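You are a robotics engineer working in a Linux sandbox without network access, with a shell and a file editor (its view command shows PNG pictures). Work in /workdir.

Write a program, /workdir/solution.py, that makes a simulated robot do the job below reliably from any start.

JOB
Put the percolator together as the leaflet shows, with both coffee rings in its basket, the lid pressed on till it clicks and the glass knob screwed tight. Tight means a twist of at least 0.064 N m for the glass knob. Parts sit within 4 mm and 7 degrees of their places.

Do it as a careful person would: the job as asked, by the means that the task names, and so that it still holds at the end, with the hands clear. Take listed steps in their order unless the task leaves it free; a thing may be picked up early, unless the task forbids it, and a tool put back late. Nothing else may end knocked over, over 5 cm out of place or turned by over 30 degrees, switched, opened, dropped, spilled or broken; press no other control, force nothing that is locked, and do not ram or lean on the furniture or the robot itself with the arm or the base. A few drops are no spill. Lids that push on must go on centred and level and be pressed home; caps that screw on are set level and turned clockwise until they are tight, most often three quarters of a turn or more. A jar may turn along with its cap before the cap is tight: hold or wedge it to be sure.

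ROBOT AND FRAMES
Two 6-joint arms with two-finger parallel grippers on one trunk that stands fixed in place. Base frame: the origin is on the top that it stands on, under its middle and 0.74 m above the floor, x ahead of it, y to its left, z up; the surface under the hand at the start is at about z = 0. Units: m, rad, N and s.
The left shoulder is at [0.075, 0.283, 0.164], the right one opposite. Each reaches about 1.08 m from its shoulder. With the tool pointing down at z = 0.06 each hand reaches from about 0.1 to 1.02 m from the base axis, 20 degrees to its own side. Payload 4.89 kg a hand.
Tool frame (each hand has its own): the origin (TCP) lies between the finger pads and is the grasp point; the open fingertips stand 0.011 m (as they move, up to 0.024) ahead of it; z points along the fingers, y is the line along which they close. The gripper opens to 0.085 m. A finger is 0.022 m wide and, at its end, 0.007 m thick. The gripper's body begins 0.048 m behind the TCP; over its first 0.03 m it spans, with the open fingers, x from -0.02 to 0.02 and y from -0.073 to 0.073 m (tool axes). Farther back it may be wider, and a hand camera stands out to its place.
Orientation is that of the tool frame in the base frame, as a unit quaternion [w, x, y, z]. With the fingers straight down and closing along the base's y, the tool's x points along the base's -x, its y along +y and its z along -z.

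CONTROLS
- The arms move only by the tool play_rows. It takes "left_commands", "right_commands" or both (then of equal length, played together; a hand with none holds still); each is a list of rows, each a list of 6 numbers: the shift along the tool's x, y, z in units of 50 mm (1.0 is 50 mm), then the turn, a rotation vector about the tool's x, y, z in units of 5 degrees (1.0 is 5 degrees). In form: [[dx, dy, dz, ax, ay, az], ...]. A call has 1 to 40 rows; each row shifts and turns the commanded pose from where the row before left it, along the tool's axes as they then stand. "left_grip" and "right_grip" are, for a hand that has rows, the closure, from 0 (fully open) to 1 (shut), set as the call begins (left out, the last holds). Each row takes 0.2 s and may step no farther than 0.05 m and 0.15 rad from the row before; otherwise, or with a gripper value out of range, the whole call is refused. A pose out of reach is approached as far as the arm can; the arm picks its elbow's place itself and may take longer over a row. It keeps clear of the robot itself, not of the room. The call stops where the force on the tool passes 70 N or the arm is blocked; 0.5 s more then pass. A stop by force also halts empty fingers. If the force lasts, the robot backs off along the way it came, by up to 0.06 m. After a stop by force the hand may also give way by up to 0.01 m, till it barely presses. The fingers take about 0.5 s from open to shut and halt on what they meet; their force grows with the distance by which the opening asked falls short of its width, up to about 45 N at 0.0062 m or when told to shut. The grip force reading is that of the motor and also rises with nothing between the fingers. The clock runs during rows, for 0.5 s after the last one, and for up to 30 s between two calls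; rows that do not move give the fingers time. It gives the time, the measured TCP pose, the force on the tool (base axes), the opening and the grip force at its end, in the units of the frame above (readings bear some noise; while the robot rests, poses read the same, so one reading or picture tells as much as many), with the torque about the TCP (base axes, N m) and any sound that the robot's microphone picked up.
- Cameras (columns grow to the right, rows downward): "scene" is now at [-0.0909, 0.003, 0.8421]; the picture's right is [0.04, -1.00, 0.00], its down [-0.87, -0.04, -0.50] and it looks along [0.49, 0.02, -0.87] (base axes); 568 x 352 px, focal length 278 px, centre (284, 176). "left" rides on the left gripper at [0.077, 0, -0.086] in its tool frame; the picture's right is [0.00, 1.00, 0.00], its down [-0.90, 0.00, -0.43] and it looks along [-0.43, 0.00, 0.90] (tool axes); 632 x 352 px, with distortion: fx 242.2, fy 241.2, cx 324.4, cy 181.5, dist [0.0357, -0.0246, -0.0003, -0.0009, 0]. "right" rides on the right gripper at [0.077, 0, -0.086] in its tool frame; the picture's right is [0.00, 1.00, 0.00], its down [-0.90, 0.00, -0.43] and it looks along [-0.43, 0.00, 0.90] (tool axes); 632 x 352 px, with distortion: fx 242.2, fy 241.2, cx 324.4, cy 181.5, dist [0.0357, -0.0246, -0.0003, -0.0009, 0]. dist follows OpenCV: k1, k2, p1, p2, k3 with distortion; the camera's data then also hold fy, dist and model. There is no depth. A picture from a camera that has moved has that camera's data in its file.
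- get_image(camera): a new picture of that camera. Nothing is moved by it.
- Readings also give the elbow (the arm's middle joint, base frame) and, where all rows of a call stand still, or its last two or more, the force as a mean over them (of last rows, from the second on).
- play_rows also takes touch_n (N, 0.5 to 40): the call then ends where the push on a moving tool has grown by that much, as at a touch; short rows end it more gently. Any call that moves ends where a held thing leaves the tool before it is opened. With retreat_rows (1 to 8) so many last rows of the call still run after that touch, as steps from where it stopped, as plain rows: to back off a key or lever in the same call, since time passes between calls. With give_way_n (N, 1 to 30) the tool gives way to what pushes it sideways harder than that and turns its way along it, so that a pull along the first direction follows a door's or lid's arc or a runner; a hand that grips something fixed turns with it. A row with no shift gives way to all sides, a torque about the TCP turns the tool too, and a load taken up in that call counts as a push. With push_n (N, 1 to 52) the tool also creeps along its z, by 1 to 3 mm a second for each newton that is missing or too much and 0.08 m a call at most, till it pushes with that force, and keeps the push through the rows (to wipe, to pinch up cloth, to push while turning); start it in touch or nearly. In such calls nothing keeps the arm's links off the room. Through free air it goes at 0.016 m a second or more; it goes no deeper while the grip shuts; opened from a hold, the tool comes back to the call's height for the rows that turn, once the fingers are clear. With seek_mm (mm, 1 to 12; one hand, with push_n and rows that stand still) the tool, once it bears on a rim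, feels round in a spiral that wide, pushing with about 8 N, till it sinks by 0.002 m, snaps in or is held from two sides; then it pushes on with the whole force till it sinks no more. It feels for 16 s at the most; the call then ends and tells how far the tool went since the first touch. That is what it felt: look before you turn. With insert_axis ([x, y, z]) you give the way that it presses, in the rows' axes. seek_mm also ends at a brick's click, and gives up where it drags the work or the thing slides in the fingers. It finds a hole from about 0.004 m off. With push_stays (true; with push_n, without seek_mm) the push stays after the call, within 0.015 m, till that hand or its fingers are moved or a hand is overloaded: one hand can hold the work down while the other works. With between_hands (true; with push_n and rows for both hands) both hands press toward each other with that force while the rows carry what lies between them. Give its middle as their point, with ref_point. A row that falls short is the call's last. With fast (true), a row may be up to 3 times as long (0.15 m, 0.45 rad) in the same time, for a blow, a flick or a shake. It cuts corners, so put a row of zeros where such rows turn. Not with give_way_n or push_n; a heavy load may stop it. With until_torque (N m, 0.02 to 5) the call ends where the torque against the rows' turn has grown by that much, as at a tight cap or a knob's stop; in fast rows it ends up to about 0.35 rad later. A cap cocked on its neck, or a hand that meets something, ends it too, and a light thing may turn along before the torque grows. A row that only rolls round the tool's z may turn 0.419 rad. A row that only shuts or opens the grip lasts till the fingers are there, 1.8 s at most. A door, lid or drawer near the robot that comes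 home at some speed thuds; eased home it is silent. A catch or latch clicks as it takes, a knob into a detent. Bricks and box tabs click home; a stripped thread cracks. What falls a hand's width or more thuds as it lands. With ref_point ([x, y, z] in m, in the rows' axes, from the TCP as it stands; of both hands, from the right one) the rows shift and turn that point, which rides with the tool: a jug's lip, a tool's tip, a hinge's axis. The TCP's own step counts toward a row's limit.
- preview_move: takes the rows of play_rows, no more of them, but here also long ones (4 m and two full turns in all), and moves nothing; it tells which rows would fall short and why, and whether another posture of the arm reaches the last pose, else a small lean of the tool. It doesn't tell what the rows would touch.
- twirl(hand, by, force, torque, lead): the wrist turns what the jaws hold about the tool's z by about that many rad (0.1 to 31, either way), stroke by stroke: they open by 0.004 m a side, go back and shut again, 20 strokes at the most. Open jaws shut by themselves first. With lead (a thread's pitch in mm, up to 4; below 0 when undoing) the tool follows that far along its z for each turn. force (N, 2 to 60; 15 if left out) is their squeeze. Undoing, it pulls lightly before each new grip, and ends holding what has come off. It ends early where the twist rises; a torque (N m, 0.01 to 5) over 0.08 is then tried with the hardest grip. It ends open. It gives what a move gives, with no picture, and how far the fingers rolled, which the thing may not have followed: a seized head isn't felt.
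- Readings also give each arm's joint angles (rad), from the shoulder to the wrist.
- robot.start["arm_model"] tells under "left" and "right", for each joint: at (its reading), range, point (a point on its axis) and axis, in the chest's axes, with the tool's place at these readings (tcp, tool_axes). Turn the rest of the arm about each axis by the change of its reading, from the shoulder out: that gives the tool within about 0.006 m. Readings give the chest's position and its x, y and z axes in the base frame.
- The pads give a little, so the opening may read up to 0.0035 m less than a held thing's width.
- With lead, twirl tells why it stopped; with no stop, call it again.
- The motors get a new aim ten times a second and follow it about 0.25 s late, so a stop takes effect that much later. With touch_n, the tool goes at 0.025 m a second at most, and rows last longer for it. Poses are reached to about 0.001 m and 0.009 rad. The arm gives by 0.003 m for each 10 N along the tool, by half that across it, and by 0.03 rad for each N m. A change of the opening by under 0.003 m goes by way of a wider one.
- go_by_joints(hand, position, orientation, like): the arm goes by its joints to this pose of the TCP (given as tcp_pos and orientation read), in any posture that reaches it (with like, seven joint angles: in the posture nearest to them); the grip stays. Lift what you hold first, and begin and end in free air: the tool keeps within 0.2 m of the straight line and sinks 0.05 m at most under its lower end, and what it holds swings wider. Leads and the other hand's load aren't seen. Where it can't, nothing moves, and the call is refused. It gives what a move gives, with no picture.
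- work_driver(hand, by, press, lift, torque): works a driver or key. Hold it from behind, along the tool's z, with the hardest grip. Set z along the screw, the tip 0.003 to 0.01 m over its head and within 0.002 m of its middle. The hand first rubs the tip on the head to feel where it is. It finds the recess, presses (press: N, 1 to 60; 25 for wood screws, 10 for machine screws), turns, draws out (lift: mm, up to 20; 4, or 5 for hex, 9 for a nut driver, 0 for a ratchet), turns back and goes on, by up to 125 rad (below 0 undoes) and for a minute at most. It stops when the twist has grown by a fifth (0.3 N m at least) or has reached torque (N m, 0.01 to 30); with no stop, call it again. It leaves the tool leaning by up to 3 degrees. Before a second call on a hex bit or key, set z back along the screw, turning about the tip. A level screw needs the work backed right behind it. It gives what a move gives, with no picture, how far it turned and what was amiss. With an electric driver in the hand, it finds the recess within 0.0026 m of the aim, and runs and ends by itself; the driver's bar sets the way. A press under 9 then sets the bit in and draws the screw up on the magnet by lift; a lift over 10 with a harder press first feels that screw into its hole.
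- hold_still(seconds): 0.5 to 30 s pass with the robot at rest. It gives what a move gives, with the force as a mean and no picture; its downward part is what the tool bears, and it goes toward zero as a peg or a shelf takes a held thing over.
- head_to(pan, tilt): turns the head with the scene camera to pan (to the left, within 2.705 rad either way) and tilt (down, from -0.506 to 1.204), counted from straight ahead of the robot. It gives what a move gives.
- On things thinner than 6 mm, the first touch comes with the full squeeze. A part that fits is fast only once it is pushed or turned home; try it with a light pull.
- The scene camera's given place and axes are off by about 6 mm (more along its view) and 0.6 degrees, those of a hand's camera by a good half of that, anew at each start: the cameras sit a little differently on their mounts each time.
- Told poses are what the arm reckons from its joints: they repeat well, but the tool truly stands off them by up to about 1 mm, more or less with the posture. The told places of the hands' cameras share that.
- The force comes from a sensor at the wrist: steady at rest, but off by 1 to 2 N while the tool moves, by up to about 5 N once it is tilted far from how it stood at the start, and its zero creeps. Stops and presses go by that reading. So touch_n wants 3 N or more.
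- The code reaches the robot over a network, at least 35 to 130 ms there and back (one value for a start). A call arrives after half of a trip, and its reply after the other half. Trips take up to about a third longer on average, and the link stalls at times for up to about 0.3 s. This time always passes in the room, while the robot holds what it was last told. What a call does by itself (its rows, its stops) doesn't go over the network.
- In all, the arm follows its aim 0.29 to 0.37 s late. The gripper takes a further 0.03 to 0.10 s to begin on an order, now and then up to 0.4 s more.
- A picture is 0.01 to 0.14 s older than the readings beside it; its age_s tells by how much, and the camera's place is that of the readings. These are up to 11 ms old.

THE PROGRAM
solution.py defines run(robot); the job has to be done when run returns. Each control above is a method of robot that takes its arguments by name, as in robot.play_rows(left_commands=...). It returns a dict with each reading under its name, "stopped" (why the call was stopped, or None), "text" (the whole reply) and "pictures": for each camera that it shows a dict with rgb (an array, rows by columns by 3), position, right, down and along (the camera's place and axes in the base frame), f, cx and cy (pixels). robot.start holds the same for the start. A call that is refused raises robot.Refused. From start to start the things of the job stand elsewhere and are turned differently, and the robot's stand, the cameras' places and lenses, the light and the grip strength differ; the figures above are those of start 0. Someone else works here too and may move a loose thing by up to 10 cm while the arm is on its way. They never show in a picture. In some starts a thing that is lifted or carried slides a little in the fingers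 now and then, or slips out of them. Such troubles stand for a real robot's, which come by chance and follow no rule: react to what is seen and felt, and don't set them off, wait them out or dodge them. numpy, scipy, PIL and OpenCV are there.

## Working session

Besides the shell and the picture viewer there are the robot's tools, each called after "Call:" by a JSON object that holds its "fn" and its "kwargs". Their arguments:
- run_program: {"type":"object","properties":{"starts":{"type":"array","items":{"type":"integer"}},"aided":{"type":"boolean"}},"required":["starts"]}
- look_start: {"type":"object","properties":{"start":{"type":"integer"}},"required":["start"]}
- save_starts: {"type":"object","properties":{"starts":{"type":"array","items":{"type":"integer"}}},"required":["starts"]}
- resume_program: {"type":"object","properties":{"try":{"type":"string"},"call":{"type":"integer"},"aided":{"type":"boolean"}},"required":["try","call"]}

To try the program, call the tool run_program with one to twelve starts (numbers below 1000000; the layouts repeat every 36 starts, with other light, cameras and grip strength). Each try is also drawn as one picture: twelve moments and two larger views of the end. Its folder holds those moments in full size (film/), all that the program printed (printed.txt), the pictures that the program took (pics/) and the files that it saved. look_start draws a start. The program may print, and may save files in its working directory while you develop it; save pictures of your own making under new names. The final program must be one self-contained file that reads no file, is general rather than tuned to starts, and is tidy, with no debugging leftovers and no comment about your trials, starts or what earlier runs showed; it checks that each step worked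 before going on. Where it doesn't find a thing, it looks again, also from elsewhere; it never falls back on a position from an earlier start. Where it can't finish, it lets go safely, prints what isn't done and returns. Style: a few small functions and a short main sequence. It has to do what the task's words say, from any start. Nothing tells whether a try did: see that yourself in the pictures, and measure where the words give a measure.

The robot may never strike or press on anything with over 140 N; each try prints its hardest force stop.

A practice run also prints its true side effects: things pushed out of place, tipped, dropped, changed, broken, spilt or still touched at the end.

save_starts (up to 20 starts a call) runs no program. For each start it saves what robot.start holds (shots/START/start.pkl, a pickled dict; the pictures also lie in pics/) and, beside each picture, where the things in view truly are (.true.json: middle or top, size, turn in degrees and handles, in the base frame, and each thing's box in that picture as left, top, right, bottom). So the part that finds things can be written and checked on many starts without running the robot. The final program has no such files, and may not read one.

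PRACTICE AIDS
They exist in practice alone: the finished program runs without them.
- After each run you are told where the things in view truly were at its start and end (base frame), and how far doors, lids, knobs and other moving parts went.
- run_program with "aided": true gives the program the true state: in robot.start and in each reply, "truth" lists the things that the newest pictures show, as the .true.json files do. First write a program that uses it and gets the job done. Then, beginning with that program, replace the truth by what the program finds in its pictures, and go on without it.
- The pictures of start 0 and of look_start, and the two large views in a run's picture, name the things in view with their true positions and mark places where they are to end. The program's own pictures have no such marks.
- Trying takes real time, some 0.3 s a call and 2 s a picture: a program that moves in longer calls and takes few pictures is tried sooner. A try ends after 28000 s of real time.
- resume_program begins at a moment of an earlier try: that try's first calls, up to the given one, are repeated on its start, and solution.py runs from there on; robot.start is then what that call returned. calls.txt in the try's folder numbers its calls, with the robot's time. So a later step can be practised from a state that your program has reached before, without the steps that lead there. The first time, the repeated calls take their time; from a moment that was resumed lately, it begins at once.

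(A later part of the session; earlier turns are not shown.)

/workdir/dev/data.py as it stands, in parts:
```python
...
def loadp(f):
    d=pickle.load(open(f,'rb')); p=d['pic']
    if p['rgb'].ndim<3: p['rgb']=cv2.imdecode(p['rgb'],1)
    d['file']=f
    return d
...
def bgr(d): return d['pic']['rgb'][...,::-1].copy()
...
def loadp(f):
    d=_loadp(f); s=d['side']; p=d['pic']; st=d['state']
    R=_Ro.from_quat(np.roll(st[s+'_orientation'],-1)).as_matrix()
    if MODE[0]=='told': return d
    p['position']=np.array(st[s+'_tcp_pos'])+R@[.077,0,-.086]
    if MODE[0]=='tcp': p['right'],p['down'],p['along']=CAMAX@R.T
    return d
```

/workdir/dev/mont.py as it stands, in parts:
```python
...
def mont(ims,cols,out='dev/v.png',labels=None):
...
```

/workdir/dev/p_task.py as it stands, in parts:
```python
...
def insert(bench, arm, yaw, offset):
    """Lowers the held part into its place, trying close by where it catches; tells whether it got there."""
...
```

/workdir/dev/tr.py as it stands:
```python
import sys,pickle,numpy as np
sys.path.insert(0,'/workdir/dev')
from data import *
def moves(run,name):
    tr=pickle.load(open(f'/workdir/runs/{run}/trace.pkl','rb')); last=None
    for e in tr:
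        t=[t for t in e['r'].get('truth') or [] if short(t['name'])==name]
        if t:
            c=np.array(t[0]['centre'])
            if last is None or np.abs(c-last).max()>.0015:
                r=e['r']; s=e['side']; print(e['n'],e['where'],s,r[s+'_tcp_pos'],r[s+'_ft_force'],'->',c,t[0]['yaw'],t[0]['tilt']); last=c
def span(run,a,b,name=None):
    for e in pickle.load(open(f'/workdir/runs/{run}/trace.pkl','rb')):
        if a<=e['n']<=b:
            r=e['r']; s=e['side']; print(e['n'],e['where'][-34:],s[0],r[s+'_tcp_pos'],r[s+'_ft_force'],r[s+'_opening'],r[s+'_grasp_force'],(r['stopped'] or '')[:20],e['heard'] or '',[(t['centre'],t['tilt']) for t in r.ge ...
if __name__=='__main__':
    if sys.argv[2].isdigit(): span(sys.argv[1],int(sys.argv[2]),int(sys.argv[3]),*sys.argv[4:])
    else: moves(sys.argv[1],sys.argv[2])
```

Call:
{"fn": "run_program", "kwargs": {"starts": [31,32,33,34,35,36,37,38,39,41,57,59], "aided": true}}

```text
start 31: the program ran to its end; ended at 660 s after 400 calls; force stops 0; side effects: none; picture: runs/025_start31/film.png
truly, at the start (base frame, m): percolator pot middle [0.228, -0.072, 0.08], turned -120.0 degrees; pump stem middle [0.346, 0.158, 0.084], turned -66.0 degrees; basket spring middle [0.418, 0.276, 0.01], turned -17.0 degrees; coffee basket middle [0.418, 0.022, 0.027], turned -33.0 degrees; coffee filter ring middle [0.072, 0.193, 0.011], turned -49.0 degrees; coffee filter ring middle [0.232, 0.378, 0.011], turned -60.0 degrees; spreader plate middle [0.313, -0.401, 0.011], turned 162.0 degrees; percolator lid middle [0.439, -0.227, 0.019], turned -14.0 degrees; glass knob middle [0.276, -0.286, 0.016], turned 101.0 degrees; percolator leaflet middle [0.634, 0.011, 0.133], turned -88.0 degrees
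truly, at the end (base frame, m): percolator pot middle [0.226, -0.069, 0.08], turned -135.0 degrees; pump stem middle [0.236, -0.058, 0.088], turned -113.0 degrees; coffee basket middle [0.236, -0.058, 0.115], turned -70.0 degrees; coffee filter ring middle [0.237, -0.058, 0.125], turned -63.0 degrees; coffee filter ring middle [0.237, -0.058, 0.103], turned -169.0 degrees; spreader plate middle [0.236, -0.058, 0.147], turned -143.0 degrees; percolator lid middle [0.237, -0.058, 0.171], turned 6.0 degrees; glass knob middle [0.237, -0.058, 0.199], turned 106.0 degrees
The percolator is put together.

start 32: the program ran to its end; ended at 731 s after 502 calls; force stops 0; side effects: none; picture: runs/025_start32/film.png
truly, at the start (base frame, m): percolator pot middle [0.205, -0.072, 0.08], turned 51.0 degrees; pump stem middle [0.39, -0.023, 0.084], turned -27.0 degrees; basket spring middle [0.344, 0.207, 0.01], turned -4.0 degrees; coffee basket middle [0.488, 0.312, 0.027], turned -23.0 degrees; coffee filter ring middle [0.253, 0.212, 0.011], turned -78.0 degrees; coffee filter ring middle [0.225, 0.418, 0.011], turned -65.0 degrees; spreader plate middle [0.458, -0.355, 0.011], turned 137.0 degrees; percolator lid middle [0.075, -0.285, 0.019], turned 1.0 degrees; glass knob middle [0.472, -0.158, 0.016], turned -38.0 degrees; percolator leaflet middle [0.625, 0.009, 0.133], turned -90.0 degrees
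truly, at the end (base frame, m): percolator pot middle [0.205, -0.072, 0.08], turned 51.0 degrees; spreader plate middle [0.195, -0.084, 0.147], turned -167.0 degrees; percolator lid middle [0.094, -0.208, 0.019], turned 58.0 degrees; glass knob middle [0.472, -0.158, 0.016], turned -38.0 degrees
Stopped: cannot get the lid into its place. Not in place: lid, knob

start 33: the program ran to its end; ended at 704 s after 428 calls; force stops 0; side effects: none; picture: runs/025_start33/film.png
truly, at the start (base frame, m): percolator pot middle [0.392, -0.032, 0.08], turned 158.0 degrees; pump stem middle [0.466, 0.352, 0.084], turned -87.0 degrees; coffee basket middle [0.334, 0.222, 0.027], turned -169.0 degrees; coffee filter ring middle [0.172, 0.139, 0.011], turned -142.0 degrees; coffee filter ring middle [0.19, 0.294, 0.011], turned -117.0 degrees; spreader plate middle [0.216, -0.153, 0.011], turned -16.0 degrees; percolator lid middle [0.41, -0.424, 0.019], turned 177.0 degrees; glass knob middle [0.314, -0.346, 0.016], turned -130.0 degrees; percolator leaflet middle [0.629, 0.051, 0.133], turned -89.0 degrees
truly, at the end (base frame, m): percolator pot middle [0.393, -0.033, 0.08], turned 160.0 degrees; spreader plate middle [0.406, -0.038, 0.147], turned -12.0 degrees; percolator lid middle [0.406, -0.038, 0.172], turned -147.0 degrees; glass knob middle [0.406, -0.038, 0.2], turned -108.0 degrees; percolator leaflet middle [0.629, 0.051, 0.133], turned -89.0 degrees
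The percolator is put together.

start 34: the program ran to its end; ended at 712 s after 429 calls; force stops 0; side effects: none; picture: runs/025_start34/film.png
truly, at the start (base frame, m): percolator pot middle [0.242, -0.056, 0.08], turned 22.0 degrees; pump stem middle [0.291, 0.162, 0.084], turned 21.0 degrees; basket spring middle [0.523, 0.126, 0.01], turned -12.0 degrees; coffee basket middle [0.369, 0.313, 0.027], turned -58.0 degrees; coffee filter ring middle [0.111, 0.219, 0.011], turned -40.0 degrees; coffee filter ring middle [0.414, 0.076, 0.011], turned 39.0 degrees; percolator lid middle [0.392, -0.41, 0.019], turned 153.0 degrees; glass knob middle [0.157, -0.231, 0.016], turned -41.0 degrees; percolator leaflet middle [0.581, -0.172, 0.133], turned -91.0 degrees
truly, at the end (base frame, m): percolator pot middle [0.242, -0.055, 0.08], turned 21.0 degrees; pump stem middle [0.228, -0.061, 0.088], turned -10.0 degrees; coffee basket middle [0.228, -0.061, 0.115], turned -119.0 degrees; coffee filter ring middle [0.226, -0.059, 0.125], turned -53.0 degrees; coffee filter ring middle [0.227, -0.06, 0.103], turned 18.0 degrees; spreader plate middle [0.227, -0.061, 0.147], turned 74.0 degrees; percolator lid middle [0.228, -0.061, 0.171], turned -136.0 degrees; glass knob middle [0.228, -0.061, 0.199], turned -60.0 degrees; percolator leaflet middle [0.581, -0.172, 0.133], turned -91.0 degrees
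The percolator is put together.

start 35: the program ran to its end; ended at 585 s after 349 calls; force stops 0; side effects: none; picture: runs/025_start35/film.png
truly, at the start (base frame, m): percolator pot middle [0.207, -0.018, 0.08], turned -172.0 degrees; pump stem middle [0.303, 0.206, 0.084], turned -105.0 degrees; coffee basket middle [0.367, 0.457, 0.027], turned 159.0 degrees; coffee filter ring middle [0.552, 0.267, 0.011], turned -106.0 degrees; coffee filter ring middle [0.154, 0.131, 0.011], turned 87.0 degrees; spreader plate middle [0.205, -0.194, 0.011], turned 15.0 degrees; percolator lid middle [0.385, -0.326, 0.019], turned -64.0 degrees; glass knob middle [0.392, -0.155, 0.016], turned -33.0 degrees; percolator leaflet middle [0.627, -0.027, 0.133], turned -97.0 degrees
truly, at the end (base frame, m): percolator pot middle [0.207, -0.017, 0.08], turned -173.0 degrees; pump stem middle [0.222, -0.015, 0.088], turned -141.0 degrees; coffee basket middle [0.222, -0.015, 0.115], turned 79.0 degrees; coffee filter ring middle [0.222, -0.014, 0.103], turned -113.0 degrees; coffee filter ring middle [0.221, -0.014, 0.125], turned 82.0 degrees; spreader plate middle [0.221, -0.015, 0.147], turned 26.0 degrees; percolator lid middle [0.222, -0.015, 0.171], turned -8.0 degrees; glass knob middle [0.222, -0.015, 0.199], turned -30.0 degrees
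The percolator is put together.

start 36: the program ran to its end; ended at 610 s after 352 calls; force stops 0; side effects: none; picture: runs/025_start36/film.png
truly, at the start (base frame, m): percolator pot middle [0.324, 0.0, 0.08], turned 176.0 degrees; pump stem middle [0.236, 0.218, 0.084], turned -51.0 degrees; basket spring middle [0.3, 0.338, 0.01], turned -118.0 degrees; coffee basket middle [0.526, 0.391, 0.027], turned 126.0 degrees; coffee filter ring middle [0.379, 0.289, 0.011], turned -6.0 degrees; coffee filter ring middle [0.363, 0.408, 0.011], turned 131.0 degrees; spreader plate middle [0.233, -0.173, 0.011], turned 100.0 degrees; percolator lid middle [0.353, -0.285, 0.019], turned -84.0 degrees; glass knob middle [0.486, -0.155, 0.016], turned -150.0 degrees; percolator leaflet middle [0.65, 0.0, 0.133], turned -84.0 degrees
truly, at the end (base frame, m): percolator pot middle [0.324, 0.0, 0.08], turned 176.0 degrees; basket spring middle [0.423, 0.477, 0.006], turned -67.0 degrees; coffee basket middle [0.526, 0.391, 0.027], turned 126.0 degrees; coffee filter ring middle [0.379, 0.289, 0.011], turned -6.0 degrees; coffee filter ring middle [0.363, 0.408, 0.011], turned 131.0 degrees; spreader plate middle [0.233, -0.173, 0.011], turned 100.0 degrees; percolator lid middle [0.353, -0.285, 0.019], turned -84.0 degrees; glass knob middle [0.486, -0.155, 0.016], turned -150.0 degrees
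Stopped: cannot get the spring into its place. Not in place: spring, basket, first ring, second ring, spreader, lid, knob

start 37: the program ran to its end; ended at 740 s after 456 calls; force stops 0; side effects: none; picture: runs/025_start37/film.png
truly, at the start (base frame, m): percolator pot middle [0.309, 0.099, 0.08], turned 16.0 degrees; pump stem middle [0.355, 0.255, 0.084], turned 175.0 degrees; basket spring middle [0.254, 0.422, 0.01], turned 63.0 degrees; coffee basket middle [0.476, 0.256, 0.027], turned 22.0 degrees; coffee filter ring middle [0.432, 0.443, 0.011], turned 1.0 degrees; spreader plate middle [0.181, -0.293, 0.011], turned 67.0 degrees; percolator lid middle [0.368, -0.281, 0.019], turned 122.0 degrees; glass knob middle [0.252, -0.159, 0.016], turned -173.0 degrees; percolator leaflet middle [0.602, -0.041, 0.133], turned -84.0 degrees
truly, at the end (base frame, m): percolator pot middle [0.31, 0.099, 0.08], turned 14.0 degrees; pump stem middle [0.294, 0.095, 0.088], turned 147.0 degrees; coffee basket middle [0.294, 0.095, 0.115], turned -10.0 degrees; coffee filter ring middle [0.295, 0.095, 0.103], turned 74.0 degrees; coffee filter ring middle [0.295, 0.095, 0.125], turned -62.0 degrees; spreader plate middle [0.294, 0.094, 0.147], turned 94.0 degrees; percolator lid middle [0.295, 0.095, 0.171], turned 158.0 degrees; glass knob middle [0.295, 0.095, 0.199], turned -176.0 degrees; percolator leaflet middle [0.602, -0.041, 0.133], turned -84.0 degrees
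The percolator is put together.

start 38: the program ran to its end; ended at 765 s after 384 calls; force stops 0; side effects: none; picture: runs/025_start38/film.png
truly, at the start (base frame, m): percolator pot middle [0.317, 0.057, 0.08], turned 15.0 degrees; pump stem middle [0.327, 0.212, 0.084], turned -165.0 degrees; basket spring middle [0.413, 0.363, 0.01], turned 135.0 degrees; coffee basket middle [0.374, 0.496, 0.027], turned 157.0 degrees; coffee filter ring middle [0.342, 0.334, 0.011], turned 50.0 degrees; coffee filter ring middle [0.25, 0.313, 0.011], turned 175.0 degrees; spreader plate middle [0.121, 0.175, 0.011], turned 163.0 degrees; percolator lid middle [0.153, -0.203, 0.019], turned -126.0 degrees; glass knob middle [0.173, 0.005, 0.016], turned -61.0 degrees; percolator leaflet middle [0.599, 0.19, 0.133], turned -91.0 degrees
truly, at the end (base frame, m): percolator pot middle [0.317, 0.057, 0.08], turned 15.0 degrees; pump stem middle [0.302, 0.053, 0.088], turned 170.0 degrees; coffee basket middle [0.303, 0.052, 0.115], turned 80.0 degrees; coffee filter ring middle [0.302, 0.053, 0.103], turned -36.0 degrees; coffee filter ring middle [0.461, 0.169, 0.011], turned 179.0 degrees; spreader plate middle [0.121, 0.175, 0.011], turned 163.0 degrees; percolator lid middle [0.153, -0.203, 0.019], turned -126.0 degrees; glass knob middle [0.173, 0.005, 0.016], turned -61.0 degrees; percolator leaflet middle [0.599, 0.19, 0.133], turned -91.0 degrees
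Stopped: cannot find the second ring. Not in place: second ring, spreader, lid, knob

start 39: the program ran to its end; ended at 700 s after 403 calls; force stops 0; side effects: none; picture: runs/025_start39/film.png
truly, at the start (base frame, m): percolator pot middle [0.226, -0.046, 0.08], turned 179.0 degrees; pump stem middle [0.122, 0.159, 0.084], turned 125.0 degrees; basket spring middle [0.395, 0.185, 0.01], turned -38.0 degrees; coffee basket middle [0.341, 0.29, 0.027], turned -91.0 degrees; coffee filter ring middle [0.457, -0.014, 0.011], turned 179.0 degrees; coffee filter ring middle [0.2, 0.361, 0.011], turned -138.0 degrees; spreader plate middle [0.295, -0.231, 0.011], turned -55.0 degrees; percolator lid middle [0.443, -0.237, 0.019], turned 158.0 degrees; glass knob middle [0.194, -0.226, 0.016], turned 117.0 degrees; percolator leaflet middle [0.648, 0.04, 0.133], turned -86.0 degrees
truly, at the end (base frame, m): percolator pot middle [0.228, -0.04, 0.08], turned 168.0 degrees; pump stem middle [0.242, -0.044, 0.088], turned 106.0 degrees; coffee basket middle [0.242, -0.044, 0.115], turned -154.0 degrees; coffee filter ring middle [0.241, -0.043, 0.103], turned 176.0 degrees; coffee filter ring middle [0.242, -0.042, 0.125], turned 146.0 degrees; spreader plate middle [0.242, -0.043, 0.147], turned -20.0 degrees; percolator lid middle [0.242, -0.043, 0.171], turned 180.0 degrees; glass knob middle [0.242, -0.043, 0.199], turned 96.0 degrees
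The percolator is put together.

start 41: the program ran to its end; ended at 731 s after 435 calls; force stops 0; side effects: none; picture: runs/025_start41/film.png
truly, at the start (base frame, m): percolator pot middle [0.176, -0.119, 0.08], turned -159.0 degrees; pump stem middle [0.434, 0.001, 0.084], turned -149.0 degrees; basket spring middle [0.429, 0.313, 0.01], turned -138.0 degrees; coffee basket middle [0.295, 0.152, 0.027], turned -118.0 degrees; coffee filter ring middle [0.38, -0.162, 0.011], turned -77.0 degrees; coffee filter ring middle [0.093, 0.262, 0.011], turned 124.0 degrees; spreader plate middle [0.227, -0.293, 0.011], turned 2.0 degrees; percolator lid middle [0.367, -0.456, 0.019], turned -129.0 degrees; glass knob middle [0.417, -0.288, 0.016], turned 117.0 degrees; percolator leaflet middle [0.619, -0.035, 0.133], turned -94.0 degrees
truly, at the end (base frame, m): percolator pot middle [0.177, -0.115, 0.08], turned -166.0 degrees; percolator lid middle [0.191, -0.112, 0.171], turned -63.0 degrees; glass knob middle [0.191, -0.112, 0.199], turned 121.0 degrees
The percolator is put together.

start 57: the program ran to its end; ended at 824 s after 480 calls; force stops 0; side effects: none; picture: runs/025_start57/film.png
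truly, at the start (base frame, m): percolator pot middle [0.135, -0.125, 0.08], turned -89.0 degrees; pump stem middle [0.211, 0.228, 0.084], turned -163.0 degrees; coffee basket middle [0.328, 0.366, 0.027], turned -18.0 degrees; coffee filter ring middle [0.219, 0.356, 0.011], turned 89.0 degrees; coffee filter ring middle [0.357, 0.065, 0.011], turned 57.0 degrees; spreader plate middle [0.234, -0.309, 0.011], turned -122.0 degrees; percolator lid middle [0.565, -0.345, 0.019], turned 24.0 degrees; glass knob middle [0.507, -0.147, 0.016], turned -151.0 degrees; percolator leaflet middle [0.649, -0.002, 0.133], turned -91.0 degrees
truly, at the end (base frame, m): percolator pot middle [0.129, -0.126, 0.08], turned -102.0 degrees; pump stem middle [0.132, -0.11, 0.088], turned 139.0 degrees; coffee basket middle [0.132, -0.11, 0.115], turned -78.0 degrees; coffee filter ring middle [0.133, -0.112, 0.125], turned -8.0 degrees; coffee filter ring middle [0.132, -0.111, 0.103], turned 10.0 degrees; spreader plate middle [0.133, -0.111, 0.147], turned -84.0 degrees; percolator lid middle [0.132, -0.111, 0.171], turned 75.0 degrees; glass knob middle [0.132, -0.111, 0.199], turned -142.0 degrees
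The percolator is put together.

start 59: the program ran to its end; ended at 994 s after 555 calls; force stops 0; side effects: none; picture: runs/025_start59/film.png
truly, at the start (base frame, m): percolator pot middle [0.16, 0.089, 0.08], turned -3.0 degrees; pump stem middle [-0.003, 0.232, 0.084], turned 34.0 degrees; coffee basket middle [0.437, 0.38, 0.027], turned -142.0 degrees; coffee filter ring middle [0.229, 0.331, 0.011], turned 63.0 degrees; spreader plate middle [0.296, -0.176, 0.011], turned -4.0 degrees; percolator lid middle [0.353, 0.005, 0.019], turned -103.0 degrees; percolator leaflet middle [0.59, 0.006, 0.133], turned -91.0 degrees
truly, at the end (base frame, m): percolator pot middle [0.16, 0.09, 0.08], turned -7.0 degrees; pump stem middle [0.145, 0.092, 0.088], turned 61.0 degrees; spreader plate middle [0.144, 0.092, 0.147], turned 34.0 degrees; percolator lid middle [0.145, 0.092, 0.171], turned -125.0 degrees; glass knob middle [0.145, 0.092, 0.199], turned 126.0 degrees
The percolator is put together.
```

```bash
cd /workdir; python dev/rep.py 025 | cut -c1-170
```

```text
025_start31 | locates | 2 | setdowns | 2
025_start32
    locates
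    3
    setdowns
    2
    #320 t=503.1 [lid]>set_down>travel [0.1399, -0.1676, 0.3358] w=0.0 ['heard: thud'] the held thing left the tool; the commanded p
    #354 take lid -> None
    #375 take lid -> None
    #389 take lid -> None
    #403 take lid -> None
    #417 take lid -> None
    #438 take lid -> None
    #459 take lid -> None
    #480 take lid -> None
    #501 take lid -> None
    Stopped: cannot get the lid into its place. Not in place: lid, knob
025_start33
    locates
    3
    setdowns
    2
    #317 t=494.6 [lid]>hover>travel [0.4843, -0.118, 0.3362] w=0.0 ['heard: thud'] the held thing left the tool; the commanded p
    #317 hover right -> None
025_start34 | locates | 2 | setdowns | 3
025_start35 | locates | 2 | setdowns | 0
025_start36
    locates
    5
    setdowns
    3
    #134 take spring -> None
    #143 take spring -> None
    #148 see approach spring h 0.213 s 0.13 q 0.18 NONE err [93.1, 90.6] z 0.0 tilt 0
    #148 take spring -> None
    #195 t=345.4 [spring]>set_down>travel [0.4251, 0.4834, 0.1954] w=0.0 ['heard: thud'] the held thing left the tool; the commanded p
    #233 take spring -> None
    #245 take spring -> None
    #335 take spring -> None
    #351 take spring -> None
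    Stopped: cannot get the spring into its place. Not in place: spring, basket, first ring, second ring, spreader, lid, knob
025_start37
    locates
    3
    setdowns
    3
    #134 see approach spring h 0.071 s 0.10 q 0.12 NONE err [31.4, -52.4] z 0.0 tilt 0
    #134 take spring -> None
025_start38
    locates
    8
    setdowns
    1
    #221 see approach ring h 0.072 s 0.00 q 0.03 NONE err [125.3, 34.8] z 0.0 tilt 0
    #221 take first ring -> None
    #273 plan_grasp left second ring -> None
    #274 plan_grasp right second ring -> None
    #274 take second ring -> None
    #295 plan_grasp left second ring -> None
    #296 plan_grasp right second ring -> None
    #296 take second ring -> None
    #317 plan_grasp left second ring -> None
    #318 plan_grasp right second ring -> None
    #318 take second ring -> None
    Stopped: cannot find the second ring. Not in place: second ring, spreader, lid, knob
025_start39 | locates | 2 | setdowns | 2
025_start41
    locates
    3
    setdowns
    2
    #285 see approach spreader h 0.071 s 0.00 q 0.03 NONE err [42.5, 41.3] z 0.0 tilt 0
    #285 take spreader -> None
025_start57
    locates
    3
    setdowns
    3
    #175 t=295.1 [basket]>hover>travel [0.3276, 0.3643, 0.0902] w=0.0  the held thing left the tool; the commanded p
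    #175 hover left -> None
    #397 press_lid right -> False tcp [0.1356, -0.1087, 0.199] 
    #404 press_lid right -> False tcp [0.1325, -0.1099, 0.1988] 
    #411 press_lid right -> False tcp [0.1362, -0.1082, 0.1986] 
    #418 press_lid right -> False tcp [0.1339, -0.1082, 0.1985] 
    #425 press_lid right -> False tcp [0.135, -0.1102, 0.1988] 
    #430 t=715.3 [lid]>insert>feel>move [0.133, -0.1107, 0.2003] w=0.038 ['heard: pop'] the force on the tool changed by as much as w
025_start59
    locates
    6
    setdowns
    4
    #269 see approach ring h 0.117 s 0.13 q 0.35 NONE err [-1.0, 0.6] z 0.0 tilt 0
    #269 take second ring -> None
    #298 see approach ring h 0.118 s 0.17 q 0.31 NONE err [-0.5, 0.6] z 0.0 tilt 0
    #298 take second ring -> None
    #327 see approach ring h 0.118 s 0.17 q 0.26 NONE err [-0.8, 0.8] z 0.0 tilt 0
    #327 take second ring -> None
approach basket 36 s min 0.43 med 0.75 q min 0.190 x 0.5±0.7 (2.7) y -0.0±0.8 (1.7)
approach knob 36 s min 0.66 med 0.75 q min 0.560 x -0.4±0.7 (1.7) y 0.1±0.4 (0.9)
approach lid 58 s min 0.19 med 0.86 q min 0.150 x -1.1±1.7 (4.6) y 0.0±1.3 (5.6)
approach ring 104 s min 0.21 med 0.64 q min 0.340 x -0.0±0.5 (1.3) y 0.2±0.6 (1.7)
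approach spreader 44 s min 0.32 med 0.83 q min 0.280 x -0.3±0.6 (1.7) y 0.1±0.4 (0.9)
approach spring 64 s min 0.21 med 0.62 q min 0.150 x -4.0±18.7 (94.3) y -4.6±18.7 (88.2)
approach stem 39 s min 0.47 med 0.65 q min 0.500 x -0.5±0.5 (1.8) y -0.0±0.8 (2.0)
calib  24 s min 12.00 med 12.00 q min 0.310 x 0.0±0.0 (0.0) y 0.0±0.0 (0.0)
hover lid 9 s min 0.45 med 0.77 q min 0.320 x 0.0±0.6 (1.1) y -0.3±0.3 (0.8)
hover pot 74 s min 0.44 med 0.68 q min 0.460 x 0.5±0.6 (1.6) y 0.1±0.8 (2.0)
insert pot 32 s min 0.25 med 0.29 q min 0.450 x -0.2±0.6 (1.4) y 0.1±0.6 (1.8)
knob torque z 9 s min 0.13 med 0.26 q min 0.217 x 0.0±0.0 (0.0) y 0.0±0.0 (0.0)
sits_right basket 32 s min 0.78 med 0.88 q min 0.550 x -0.4±0.5 (1.5) y 0.1±0.5 (1.3)
sits_right knob 9 s min 0.66 med 0.71 q min 0.760 x -0.0±0.4 (0.7) y -0.2±0.4 (0.8)
sits_right lid 9 s min 0.49 med 0.85 q min 0.480 x -0.5±0.5 (1.2) y 0.3±0.4 (1.0)
sits_right spreader 10 s min 0.89 med 0.94 q min 0.860 x -0.7±0.6 (1.4) y 0.3±0.4 (1.0)
sits_right stem 23 s min 0.85 med 0.90 q min 0.870 x 0.3±0.5 (1.2) y 0.1±0.4 (1.1)
```

```bash
cd /workdir && sed -i 's/sep=.*$/sep=" | ")/' dev/rep.py && sed -n '/plan_grasp.*lid/,$p' runs/025_start32/log.txt | cut -c1-210 | head -48
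```

```text
#302 plan_grasp right lid -> (1.486, 0.42)
   #306 see approach lid h 0.214 s 0.86 q 0.74 shift 2.7 err [-0.4, 0.8] z 0.0 tilt 0
   #308 see approach lid h 0.132 s 0.89 q 0.73 shift 0.4 err [-0.4, 0.4] z 0.0 tilt 0
   #310 see approach lid h 0.086 s 0.85 q 0.71 shift 0.2 err [-0.5, 0.3] z 0.0 tilt 0
#317 take lid -> (right, 0.00825)
   #320 t=503.1 fit_part[lid]>set_down>travel [0.1399, -0.1676, 0.3358] w=0.0 ['heard: thud'] the held thing left the tool; the commanded p
#322 set_down right -> None
#343 locate -> {knob:[0.4723, -0.1582], lid:[0.0769, -0.2063], pot:[0.1948, -0.0824]}
#350 plan_grasp right lid -> (1.492, 0.25)
   #354 see approach lid h 0.225 s 0.53 q 0.27 shift 15.9 err [-0.7, 1.5] z 0.0 tilt 180
#354 take lid -> None
#360 plan_grasp right lid -> (1.418, 0.25)
   #364 see approach lid h 0.225 s 0.52 q 0.19 shift 1.0 err [-0.3, 0.7] z 0.0 tilt 180
   #366 see approach lid h 0.139 s 0.24 q 0.31 shift 3.9 err [-4.0, 0.4] z 0.0 tilt 180
   #368 see approach lid h 0.089 s 0.19 q 0.28 shift 0.6 err [-4.3, -0.1] z 0.0 tilt 180
   #373 t=586.6 fit_part[lid]>take>feel>move [0.0949, -0.2009, 0.0517] w=0.0609  the force on the tool changed by as much as w
#375 take lid -> None
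#381 plan_grasp right lid -> (1.412, 0.25)
   #385 see approach lid h 0.225 s 0.55 q 0.15 shift 2.6 err [-0.5, 0.5] z 0.0 tilt 180
   #387 see approach lid h 0.137 s 0.27 q 0.36 shift 2.7 err [-3.2, 0.4] z 0.0 tilt 180
   #389 see approach lid h 0.089 s 0.19 q 0.21 shift 7.9 err [2.2, -5.2] z 0.0 tilt 180
#389 take lid -> None
#395 plan_grasp right lid -> (1.386, 0.25)
   #399 see approach lid h 0.225 s 0.54 q 0.20 shift 5.6 err [0.2, -0.1] z 0.0 tilt 180
   #401 see approach lid h 0.137 s 0.26 q 0.38 shift 3.3 err [-3.0, 0.1] z 0.0 tilt 180
   #403 see approach lid h 0.089 s 0.20 q 0.19 shift 7.3 err [2.8, -4.1] z 0.0 tilt 180
#403 take lid -> None
#409 plan_grasp right lid -> (1.392, 0.25)
   #413 see approach lid h 0.224 s 0.55 q 0.25 shift 4.9 err [0.2, -0.0] z 0.0 tilt 180
   #415 see approach lid h 0.136 s 0.24 q 0.27 shift 5.1 err [-4.4, 1.7] z 0.0 tilt 180
   #417 see approach lid h 0.090 s 0.21 q 0.21 shift 10.1 err [2.4, -5.6] z 0.0 tilt 180
#417 take lid -> None
#423 plan_grasp right lid -> (1.385, 0.25)
   #427 see approach lid h 0.226 s 0.53 q 0.26 shift 6.4 err [-0.0, 0.3] z 0.0 tilt 180
   #429 see approach lid h 0.138 s 0.26 q 0.30 shift 3.6 err [-3.5, 0.5] z 0.0 tilt 180
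   #431 see approach lid h 0.090 s 0.19 q 0.22 shift 0.2 err [-3.7, 0.6] z 0.0 tilt 180
   #436 t=652.5 fit_part[lid]>take>feel>move [0.0949, -0.2001, 0.0519] w=0.0609  the force on the tool changed by as much as w
#438 take lid -> None
#444 plan_grasp right lid -> (1.413, 0.25)
   #448 see approach lid h 0.224 s 0.56 q 0.15 shift 2.9 err [-0.8, 0.9] z 0.0 tilt 180
   #450 see approach lid h 0.136 s 0.23 q 0.34 shift 2.8 err [-3.5, 0.4] z 0.0 tilt 180
   #452 see approach lid h 0.089 s 0.20 q 0.23 shift 0.3 err [-3.8, 0.3] z 0.0 tilt 180
   #457 t=676.1 fit_part[lid]>take>feel>move [0.0948, -0.2001, 0.0516] w=0.0603  the force on the tool changed by as much as w
#459 take lid -> None
#465 plan_grasp right lid -> (1.413, 0.25)
   #469 see approach lid h 0.225 s 0.54 q 0.17 shift 3.0 err [-0.5, 1.0] z 0.0 tilt 180
   #471 see approach lid h 0.138 s 0.23 q 0.29 shift 3.6 err [-4.0, 1.0] z 0.0 tilt 180
   #473 see approach lid h 0.089 s 0.20 q 0.28 shift 0.6 err [-4.6, 0.9] z 0.0 tilt 180
```

```bash
cd /workdir && sed -n '/plan_grasp.*spring/,$p' runs/025_start36/log.txt | cut -c1-230 | head -70
```

```text
#126 plan_grasp left spring -> (0.2152, 0)
   #130 see approach spring h 0.213 s 0.65 q 0.86 shift 2.2 err [-0.7, 0.9] z 0.0 tilt 0
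   #132 see approach spring h 0.123 s 0.54 q 0.85 shift 0.4 err [-0.4, 0.6] z 0.0 tilt 0
   #134 see approach spring h 0.074 s 0.37 q 0.32 shift 13.3 err [2.1, -85.9] z 0.0 tilt 1
#134 take spring -> None
#135 plan_grasp left spring -> (-0.6264, 0)
   #139 see approach spring h 0.214 s 0.21 q 0.21 shift 14.6 err [-84.2, -64.4] z 0.0 tilt 0
   #141 see approach spring h 0.125 s 0.31 q 0.21 shift 1.2 err [-85.4, -64.8] z 0.0 tilt 0
   #143 see approach spring h 0.073 s 0.26 q 0.15 shift 25.0 err [-94.3, -88.2] z 0.0 tilt 0
#143 take spring -> None
#144 plan_grasp left spring -> (2.693, 0)
   #148 see approach spring h 0.213 s 0.13 q 0.18 NONE err [93.1, 90.6] z 0.0 tilt 0
#148 take spring -> None
#170 locate -> {spreader:[0.2317, -0.1725], pot:[0.3392, -0.0014], first ring:[0.3624, 0.4071], second ring:[0.3781, 0.2885], basket:[0.526, 0.3917], lid:[0.3533, -0.2846], knob:[0.4869, -0.1556], spring:[0.2904, 0.4354]}
#176 plan_grasp left spring -> (0.4168, 0.25)
   #180 see approach spring h 0.206 s 0.79 q 0.82 shift 2.2 err [-0.2, 0.4] z 0.0 tilt 0
   #182 see approach spring h 0.119 s 0.72 q 0.83 shift 0.3 err [-0.5, 0.4] z 0.0 tilt 0
   #184 see approach spring h 0.071 s 0.65 q 0.84 shift 0.5 err [-0.7, -0.1] z 0.0 tilt 0
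#191 take spring -> (left, 0.00528)
   #195 t=345.4 fit_part[spring]>set_down>travel [0.4251, 0.4834, 0.1954] w=0.0 ['heard: thud'] the held thing left the tool; the commanded p
#197 set_down left -> None
#219 locate -> {spreader:[0.2326, -0.1731], pot:[0.3391, -0.001], first ring:[0.3783, 0.2884], second ring:[0.3628, 0.4067], basket:[0.5261, 0.3914], lid:[0.3532, -0.2848], knob:[0.487, -0.1553], spring:[0.2872, 0.4506]}
#225 plan_grasp left spring -> (0.1339, 0.25)
   #229 see approach spring h 0.206 s 0.68 q 0.62 shift 3.1 err [-3.5, 2.1] z -0.003 tilt 90
   #231 see approach spring h 0.120 s 0.63 q 0.41 shift 0.3 err [-3.2, 1.9] z -0.003 tilt 90
   #233 see approach spring h 0.071 s 0.55 q 0.46 shift 7.5 err [3.7, -0.5] z -0.003 tilt 90
#233 take spring -> None
#239 plan_grasp left spring -> (0.1358, 0.25)
   #243 see approach spring h 0.207 s 0.63 q 0.64 shift 0.7 err [3.0, -0.8] z -0.003 tilt 90
   #245 see approach spring h 0.119 s 0.61 q 0.51 shift 6.7 err [-2.9, 1.9] z -0.003 tilt 90
#245 take spring -> None
#251 plan_grasp left spring -> (0.1465, 0.25)
   #255 see approach spring h 0.207 s 0.66 q 0.47 shift 6.7 err [3.1, -0.6] z -0.003 tilt 90
   #257 see approach spring h 0.120 s 0.67 q 0.49 shift 0.6 err [3.2, -1.2] z -0.003 tilt 90
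   #259 see approach spring h 0.072 s 0.52 q 0.42 shift 0.9 err [4.0, -0.9] z -0.003 tilt 90
#266 take spring -> (left, 0.005016)
#269 set_down left -> None
#291 locate -> {spreader:[0.2319, -0.1724], pot:[0.3389, -0.0007], first ring:[0.3626, 0.4075], second ring:[0.3783, 0.289], lid:[0.353, -0.2845], basket:[0.5261, 0.392], knob:[0.4866, -0.1553], spring:[0.2834, 0.4427]}
#297 plan_grasp left spring -> (0.1013, 0.25)
   #301 see approach spring h 0.206 s 0.63 q 0.55 shift 7.0 err [2.2, 1.3] z -0.003 tilt 90
   #303 see approach spring h 0.119 s 0.62 q 0.56 shift 1.3 err [3.3, 0.8] z -0.003 tilt 90
   #305 see approach spring h 0.071 s 0.50 q 0.35 shift 0.9 err [3.9, 0.1] z -0.003 tilt 90
#312 take spring -> (left, 0.005158)
   #317 t=550.6 fit_part[spring]>set_down>feel>move [0.4252, 0.4814, 0.0299] w=0.0124  the force on the tool changed by as much as w
#319 set_down left -> None
#320 plan_grasp left spring -> (1.138, 0)
   #324 see approach spring h 0.213 s 0.64 q 0.61 shift 7.9 err [-2.3, -3.0] z -0.003 tilt 90
   #326 see approach spring h 0.124 s 0.63 q 0.45 shift 1.7 err [-0.6, -3.3] z -0.003 tilt 90
   #328 see approach spring h 0.074 s 0.55 q 0.45 shift 1.6 err [0.9, -4.0] z -0.003 tilt 90
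#335 take spring -> None
#336 plan_grasp left spring -> (1.928, 0)
   #340 see approach spring h 0.212 s 0.61 q 0.47 shift 5.9 err [0.2, 5.2] z -0.003 tilt 90
   #342 see approach spring h 0.123 s 0.57 q 0.37 shift 1.3 err [-0.7, 4.3] z -0.003 tilt 90
   #344 see approach spring h 0.073 s 0.48 q 0.31 shift 3.1 err [2.3, 3.6] z -0.003 tilt 90
#351 take spring -> None
Stopped: cannot get the spring into its place. Not in place: spring, basket, first ring, second ring, spreader, lid, knob
```

```bash
cd /workdir && sed -n '/plan_grasp.*lid/,/plan_grasp.*knob/p' runs/025_start57/log.txt | cut -c1-200 | head -40; python dev/tr.py 025_start57 386 436 lid | cut -c1-170 | grep -v line_up
```

```text
#371 plan_grasp right lid -> (-0.1161, 0)
   #375 see approach lid h 0.231 s 0.88 q 0.84 shift 0.9 err [-0.4, 0.3] z 0.0 tilt 0
   #377 see approach lid h 0.142 s 0.90 q 0.81 shift 0.1 err [-0.3, 0.3] z 0.0 tilt 0
   #379 see approach lid h 0.093 s 0.91 q 0.77 shift 0.4 err [-0.7, 0.3] z 0.0 tilt 0
#386 take lid -> (right, -8.876e-05)
   #390 see hover pot h 0.270 s 0.57 q 0.56 shift 0.0 err [-0.4, 0.7] z 0.0 tilt 0
#390 hover right -> 0.9057
   #395 t=654.4 fit_part[lid]>insert>feel>move [0.1347, -0.1097, 0.203] w=0.038 ['heard: snap'] the force on the tool changed by as much as w
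#397 press_lid right -> False tcp [0.1356, -0.1087, 0.199] torque [-0.35, 0.08, -0.02]
   #402 t=666.6 fit_part[lid]>insert>feel>move [0.1334, -0.1099, 0.1994] w=0.038  the force on the tool changed by as much as w
#404 press_lid right -> False tcp [0.1325, -0.1099, 0.1988] torque [-0.32, 0.11, 0.0]
   #409 t=678.8 fit_part[lid]>insert>feel>move [0.1351, -0.108, 0.1991] w=0.038  the force on the tool changed by as much as w
#411 press_lid right -> False tcp [0.1362, -0.1082, 0.1986] torque [-0.44, 0.25, 0.01]
   #416 t=690.9 fit_part[lid]>insert>feel>move [0.1337, -0.1085, 0.1986] w=0.038  the force on the tool changed by as much as w
#418 press_lid right -> False tcp [0.1339, -0.1082, 0.1985] torque [-0.41, 0.17, 0.0]
   #423 t=703.1 fit_part[lid]>insert>feel>move [0.1356, -0.1098, 0.1994] w=0.038  the force on the tool changed by as much as w
#425 press_lid right -> False tcp [0.135, -0.1102, 0.1988] torque [-0.41, 0.19, 0.01]
   #430 t=715.3 fit_part[lid]>insert>feel>move [0.133, -0.1107, 0.2003] w=0.038 ['heard: pop'] the force on the tool changed by as much as w
   #431 t=718.0 fit_part[lid]>insert>press_lid [0.1326, -0.1108, 0.1986] w=0.038 ['heard: snap'] 
#431 press_lid right -> True tcp [0.1326, -0.1108, 0.1986] torque [-0.41, 0.12, -0.04]
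#431 insert right -> True tcp [0.1326, -0.1108, 0.1986] torque [-0.41, 0.12, -0.04]
   #435 see sits_right lid h 0.241 s 0.85 q 0.48 shift 3.1 err [-0.4, 0.4] z 0.152 tilt 0
#435 sits_right right lid -> True
#436 plan_grasp right knob -> (0.0916, 0)
386 fit_part[lid]>take>move r [0.5651, -0.3451, 0.0804] [0.6, 2.1, -1.1] 0.0389 43.4   [([0.565, -0.345, 0.049], 0)]
388 fit_part[lid]>hover>travel r [0.1704, -0.0628, 0.3351] [0.4, 2.0, -0.6] 0.0389 42.9   [([0.171, -0.063, 0.303], 0)]
389 fit_part[lid]>hover>travel r [0.1709, -0.0626, 0.2701] [1.0, 1.8, 0.5] 0.038 40.3   [([0.171, -0.063, 0.238], 0)]
395 fit_part[lid]>insert>feel>move r [0.1347, -0.1097, 0.203] [-0.6, 0.8, -0.8] 0.038 41.0 stopped in row 7 (ri ['heard: snap'] [([0.135, -0.11, 0.171], 0)]
396 fit_part[lid]>insert>press_lid r [0.1349, -0.1095, 0.2028] [0.0, -3.9, 21.2] 0.038 40.6   [([0.135, -0.11, 0.171], 0)]
397 fit_part[lid]>insert>press_lid r [0.1356, -0.1087, 0.199] [-0.7, -5.2, 29.1] 0.038 41.0   [([0.135, -0.11, 0.171], 0)]
402 fit_part[lid]>insert>feel>move r [0.1334, -0.1099, 0.1994] [0.1, 2.0, -5.9] 0.038 40.7 stopped in row 8 (ri  [([0.132, -0.111, 0.172], 0)]
403 fit_part[lid]>insert>press_lid r [0.1329, -0.1097, 0.1991] [-6.0, 0.2, 15.5] 0.038 40.5   [([0.132, -0.111, 0.171], 0)]
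404 fit_part[lid]>insert>press_lid r [0.1325, -0.1099, 0.1988] [-7.8, -0.9, 23.1] 0.038 41.0   [([0.132, -0.111, 0.171], 0)]
409 fit_part[lid]>insert>feel>move r [0.1351, -0.108, 0.1991] [0.5, 2.0, -5.8] 0.038 41.0 stopped in row 8 (ri  [([0.134, -0.109, 0.171], 0)]
410 fit_part[lid]>insert>press_lid r [0.136, -0.1084, 0.1986] [1.4, -3.0, 15.4] 0.038 40.7   [([0.135, -0.109, 0.171], 0)]
411 fit_part[lid]>insert>press_lid r [0.1362, -0.1082, 0.1986] [-0.4, -4.7, 26.4] 0.038 41.2   [([0.135, -0.109, 0.171], 0)]
416 fit_part[lid]>insert>feel>move r [0.1337, -0.1085, 0.1986] [0.1, 1.7, -5.5] 0.038 41.0 stopped in row 8 (ri  [([0.133, -0.109, 0.171], 0)]
417 fit_part[lid]>insert>press_lid r [0.1338, -0.1083, 0.1986] [-1.3, -2.2, 14.6] 0.038 41.0   [([0.133, -0.109, 0.171], 0)]
418 fit_part[lid]>insert>press_lid r [0.1339, -0.1082, 0.1985] [-0.6, -4.4, 25.1] 0.038 41.0   [([0.133, -0.109, 0.171], 0)]
423 fit_part[lid]>insert>feel>move r [0.1356, -0.1098, 0.1994] [-0.1, 2.2, -5.8] 0.038 40.5 stopped in row 8 (ri  [([0.135, -0.111, 0.172], 1)]
424 fit_part[lid]>insert>press_lid r [0.1352, -0.11, 0.1992] [-3.3, -2.9, 15.5] 0.038 40.4   [([0.134, -0.111, 0.172], 0)]
425 fit_part[lid]>insert>press_lid r [0.135, -0.1102, 0.1988] [-3.9, -4.4, 24.0] 0.038 40.9   [([0.134, -0.111, 0.171], 0)]
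430 fit_part[lid]>insert>feel>move r [0.133, -0.1107, 0.2003] [-0.2, 1.8, -0.4] 0.038 40.8 stopped in row 8 (ri ['heard: pop'] [([0.132, -0.112, 0.173], 0)]
431 fit_part[lid]>insert>press_lid r [0.1326, -0.1108, 0.1986] [-2.6, 2.5, 13.7] 0.038 40.9  ['heard: snap'] [([0.132, -0.112, 0.171], 0)]
432 fit_part[lid]>let_go>grip r [0.1325, -0.1109, 0.1987] [0.1, 2.4, 0.3] 0.0525 0.1   [([0.132, -0.112, 0.171], 0)]
433 fit_part[lid]>let_go>move r [0.1324, -0.1112, 0.2415] [-0.2, 3.0, 0.3] 0.0525 0.0   [([0.132, -0.112, 0.171], 0)]
434 fit_part[lid]>sits_right r [0.1345, -0.11, 0.2414] [0.2, 2.3, 0.7] 0.0525 0.1   [([0.132, -0.112, 0.171], 0)]
```

```bash
cd /workdir && cat dev/vt.py dev/mont.py dev/data.py; sed -n '/plan_grasp.*second/,/plan_grasp.*spreader/p' runs/025_start59/log.txt | cut -c1-160 | head -40
```

```text
import sys; sys.path.insert(0,'/workdir/dev')
from data import *
exec(open('/workdir/dev/p_head.py').read()); exec(open('/workdir/dev/p_motion.py').read()); exec(open('/workdir/dev/p_vision.py').read())
np.set_printoptions(precision=2,suppress=True,linewidth=170)
def tool(st,s): return np.array(st[s+'_tcp_pos']),Rotation.from_quat(np.roll(st[s+'_orientation'],-1)).as_matrix()
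def view(d,mount=None): return View(d['pic'],tool(d['state'],d['side']),np.zeros(6) if mount is None else mount)
MOUNTS=pickle.load(open('/workdir/dev/mounts.pkl','rb'))
def truths(ds):
    T={}
    for d in ds:
        for t in d['truth']:
            n=short(t['name']); c=potxy(t) if n=='pot' else np.array(t['centre'][:2])
            if not any(np.hypot(*(c-o))<.01 for o in T.setdefault(n,[])): T[n].append(c)
    return T
import cv2,numpy as np,sys
def mont(ims,cols,out='dev/v.png',labels=None):
    h=max(i.shape[0] for i in ims); w=max(i.shape[1] for i in ims)
    rows=(len(ims)+cols-1)//cols
    m=np.zeros((rows*h,cols*w,3),np.uint8)
    for k,i in enumerate(ims):
        r,c=divmod(k,cols); m[r*h:r*h+i.shape[0],c*w:c*w+i.shape[1]]=i
        if labels: cv2.putText(m,str(labels[k]),(c*w+3,r*h+14),0,0.5,(0,255,0),1)
    cv2.imwrite(out,m)
import pickle,glob,cv2,numpy as np,sys
sys.path.insert(0,'/workdir/dev')
def loadp(f):
    d=pickle.load(open(f,'rb')); p=d['pic']
    if p['rgb'].ndim<3: p['rgb']=cv2.imdecode(p['rgb'],1)
    d['file']=f
    return d
def pics(run,pred=lambda d:True):
    for f in sorted(glob.glob(f'/workdir/runs/{run}/p0*.pkl')+glob.glob(f'/workdir/runs/{run}/p1*.pkl')):
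        d=pickle.load(open(f,'rb'))
        if pred(d): yield loadp(f)
def bgr(d): return d['pic']['rgb'][...,::-1].copy()
short=lambda n: n.split()[-1].replace('plate','spreader')
import json
def layout(s):
    out=[]
    for f in sorted(glob.glob(f'/workdir/shots/{s}/pics/*.true.json')):
        T=json.load(open(f))
        T=T if isinstance(T,list) else [v for v in T.values() if isinstance(v,list) and v and isinstance(v[0],dict)][0] if any(isinstance(v,list) and v and isinstance(v[0],dict) for v in T.values()) else []
        for t in T:
            c=t.get('centre') or t.get('middle')
            if not any(o['name']==t['name'] and np.allclose(o['centre'],c,atol=.002) for o in out): out.append(dict(t,centre=c))
    return out
def potxy(t):
    y=np.radians(t['yaw']); return np.array(t['centre'][:2])-0.0147*np.array([np.cos(y),np.sin(y)])
RUNS=[f'016_start{s}' for s in (1,23,21,2)]+[f'017_start{s}' for s in range(3,13)]
def target(d,name):
    """truth entry of the part that the picture is about"""
    s=d['side']; p=np.array(d['state'][s+'_tcp_pos']); c=[t for t in d['truth'] if short(t['name'])==name]
    if not c: return None
    ref=d['pic']['position'] if d['tag'].startswith('top') else p
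    return min(c,key=lambda t:np.linalg.norm((np.array(t['centre'])-ref)*[1,1,0.0 if d['tag'].startswith('top') else .3]))
from scipy.spatial.transform import Rotation as _Ro
_a=np.radians(25.45); CAMAX=np.array([[0,1,0],[-np.cos(_a),0,-np.sin(_a)],[-np.sin(_a),0,np.cos(_a)]])
MODE=['tcp']
_loadp=loadp
def loadp(f):
    d=_loadp(f); s=d['side']; p=d['pic']; st=d['state']
    R=_Ro.from_quat(np.roll(st[s+'_orientation'],-1)).as_matrix()
    if MODE[0]=='told': return d
    p['position']=np.array(st[s+'_tcp_pos'])+R@[.077,0,-.086]
    if MODE[0]=='tcp': p['right'],p['down'],p['along']=CAMAX@R.T
    return d
#263 plan_grasp left second ring -> (-0.4869, 0.25)
   #267 see approach ring h 0.206 s 0.71 q 0.55 shift 1.3 err [-0.7, -0.6] z 0.0 tilt 0
   #269 see approach ring h 0.117 s 0.13 q 0.35 NONE err [-1.0, 0.6] z 0.0 tilt 0
#269 take second ring -> None
#291 locate -> {spreader:[0.295, -0.1761], lid:[0.3526, 0.0042], knob:[0.1187, -0.2862], second ring:[0.228, 0.3305], pot:[0.143, 0.0887]}
#292 plan_grasp left second ring -> (-0.4894, 0.25)
   #296 see approach ring h 0.205 s 0.71 q 0.46 shift 0.9 err [-0.2, -0.7] z 0.0 tilt 0
   #298 see approach ring h 0.118 s 0.17 q 0.31 NONE err [-0.5, 0.6] z 0.0 tilt 0
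#298 take second ring -> None
#320 locate -> {spreader:[0.2951, -0.1759], lid:[0.3529, 0.0046], knob:[0.119, -0.2867], pot:[0.1436, 0.0887], second ring:[0.2281, 0.3306]}
#321 plan_grasp left second ring -> (-0.4887, 0.25)
   #325 see approach ring h 0.205 s 0.71 q 0.58 shift 1.2 err [-0.5, -0.4] z 0.0 tilt 0
   #327 see approach ring h 0.118 s 0.17 q 0.26 NONE err [-0.8, 0.8] z 0.0 tilt 0
#327 take second ring -> None
#349 locate -> {spreader:[0.295, -0.1758], lid:[0.353, 0.0043], knob:[0.1197, -0.2869], pot:[0.1435, 0.0886]}
#371 locate -> {spreader:[0.295, -0.1755], lid:[0.3527, 0.0044], pot:[0.1424, 0.0883], knob:[0.1193, -0.2868], second ring:[0.228, 0.3351]}
#372 plan_grasp left second ring -> (-0.468, 0.25)
   #376 see approach ring h 0.205 s 0.73 q 0.59 shift 4.7 err [-0.6, -0.1] z 0.0 tilt 0
   #378 see approach ring h 0.117 s 0.21 q 0.34 shift 0.6 err [-0.5, 0.5] z 0.0 tilt 0
   #380 see approach ring h 0.069 s 0.26 q 0.38 shift 0.2 err [-0.7, 0.4] z 0.0 tilt 0
#387 take second ring -> (left, 0.005415)
   #392 t=708.5 fit_part[second ring]>set_down>feel>move [0.3251, 0.2767, 0.0303] w=0.06  the force on the tool changed by as much as w
#394 set_down left -> None
#395 plan_grasp left second ring -> (0.3733, 0)
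   #399 see approach ring h 0.211 s 0.61 q 0.51 shift 0.6 err [0.3, -0.5] z 0.0 tilt 0
   #401 see approach ring h 0.122 s 0.62 q 0.49 shift 0.4 err [-0.0, -0.3] z 0.0 tilt 0
   #403 see approach ring h 0.073 s 0.57 q 0.59 shift 0.3 err [0.3, -0.2] z 0.0 tilt 0
#410 take second ring -> (left, 1.923e-05)
   #414 see hover pot h 0.252 s 0.68 q 0.71 shift 2.4 err [0.9, -0.9] z 0.0 tilt 0
#414 hover left -> -0.9277
   #419 see insert pot h 0.216 s 0.28 q 0.47 shift 0.7 err [0.6, -0.3] z 0.0 tilt 0
#420 insert left -> True tcp [0.1448, 0.0903, 0.1657] torque [-0.12, -0.07, 0.01]
   #424 see sits_right basket h 0.235 s 0.81 q 0.82 shift 1.5 err [-0.8, -0.2] z 0.088 tilt 0
#424 sits_right left second ring -> True
#426 plan_grasp right spreader -> (0.4021, 0)
```

```bash
cd /workdir && cat > dev/show.py <<'E'
import sys; sys.path.insert(0,'/workdir/dev')
from data import *; from mont import mont
ims=[];lab=[]
for a in sys.argv[1:]:
    run,ns=a.split(':')
    for n in ns.split(','):
        ims.append(bgr(loadp(f'/workdir/runs/{run}/p{int(n):04d}.pkl'))); lab.append(f'{run} {n}')
mont(ims,2,labels=lab)
E
python dev/show.py 025_start59:267,269 025_start36:134,141 025_start36:324,326
```

```text
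(no output)
```

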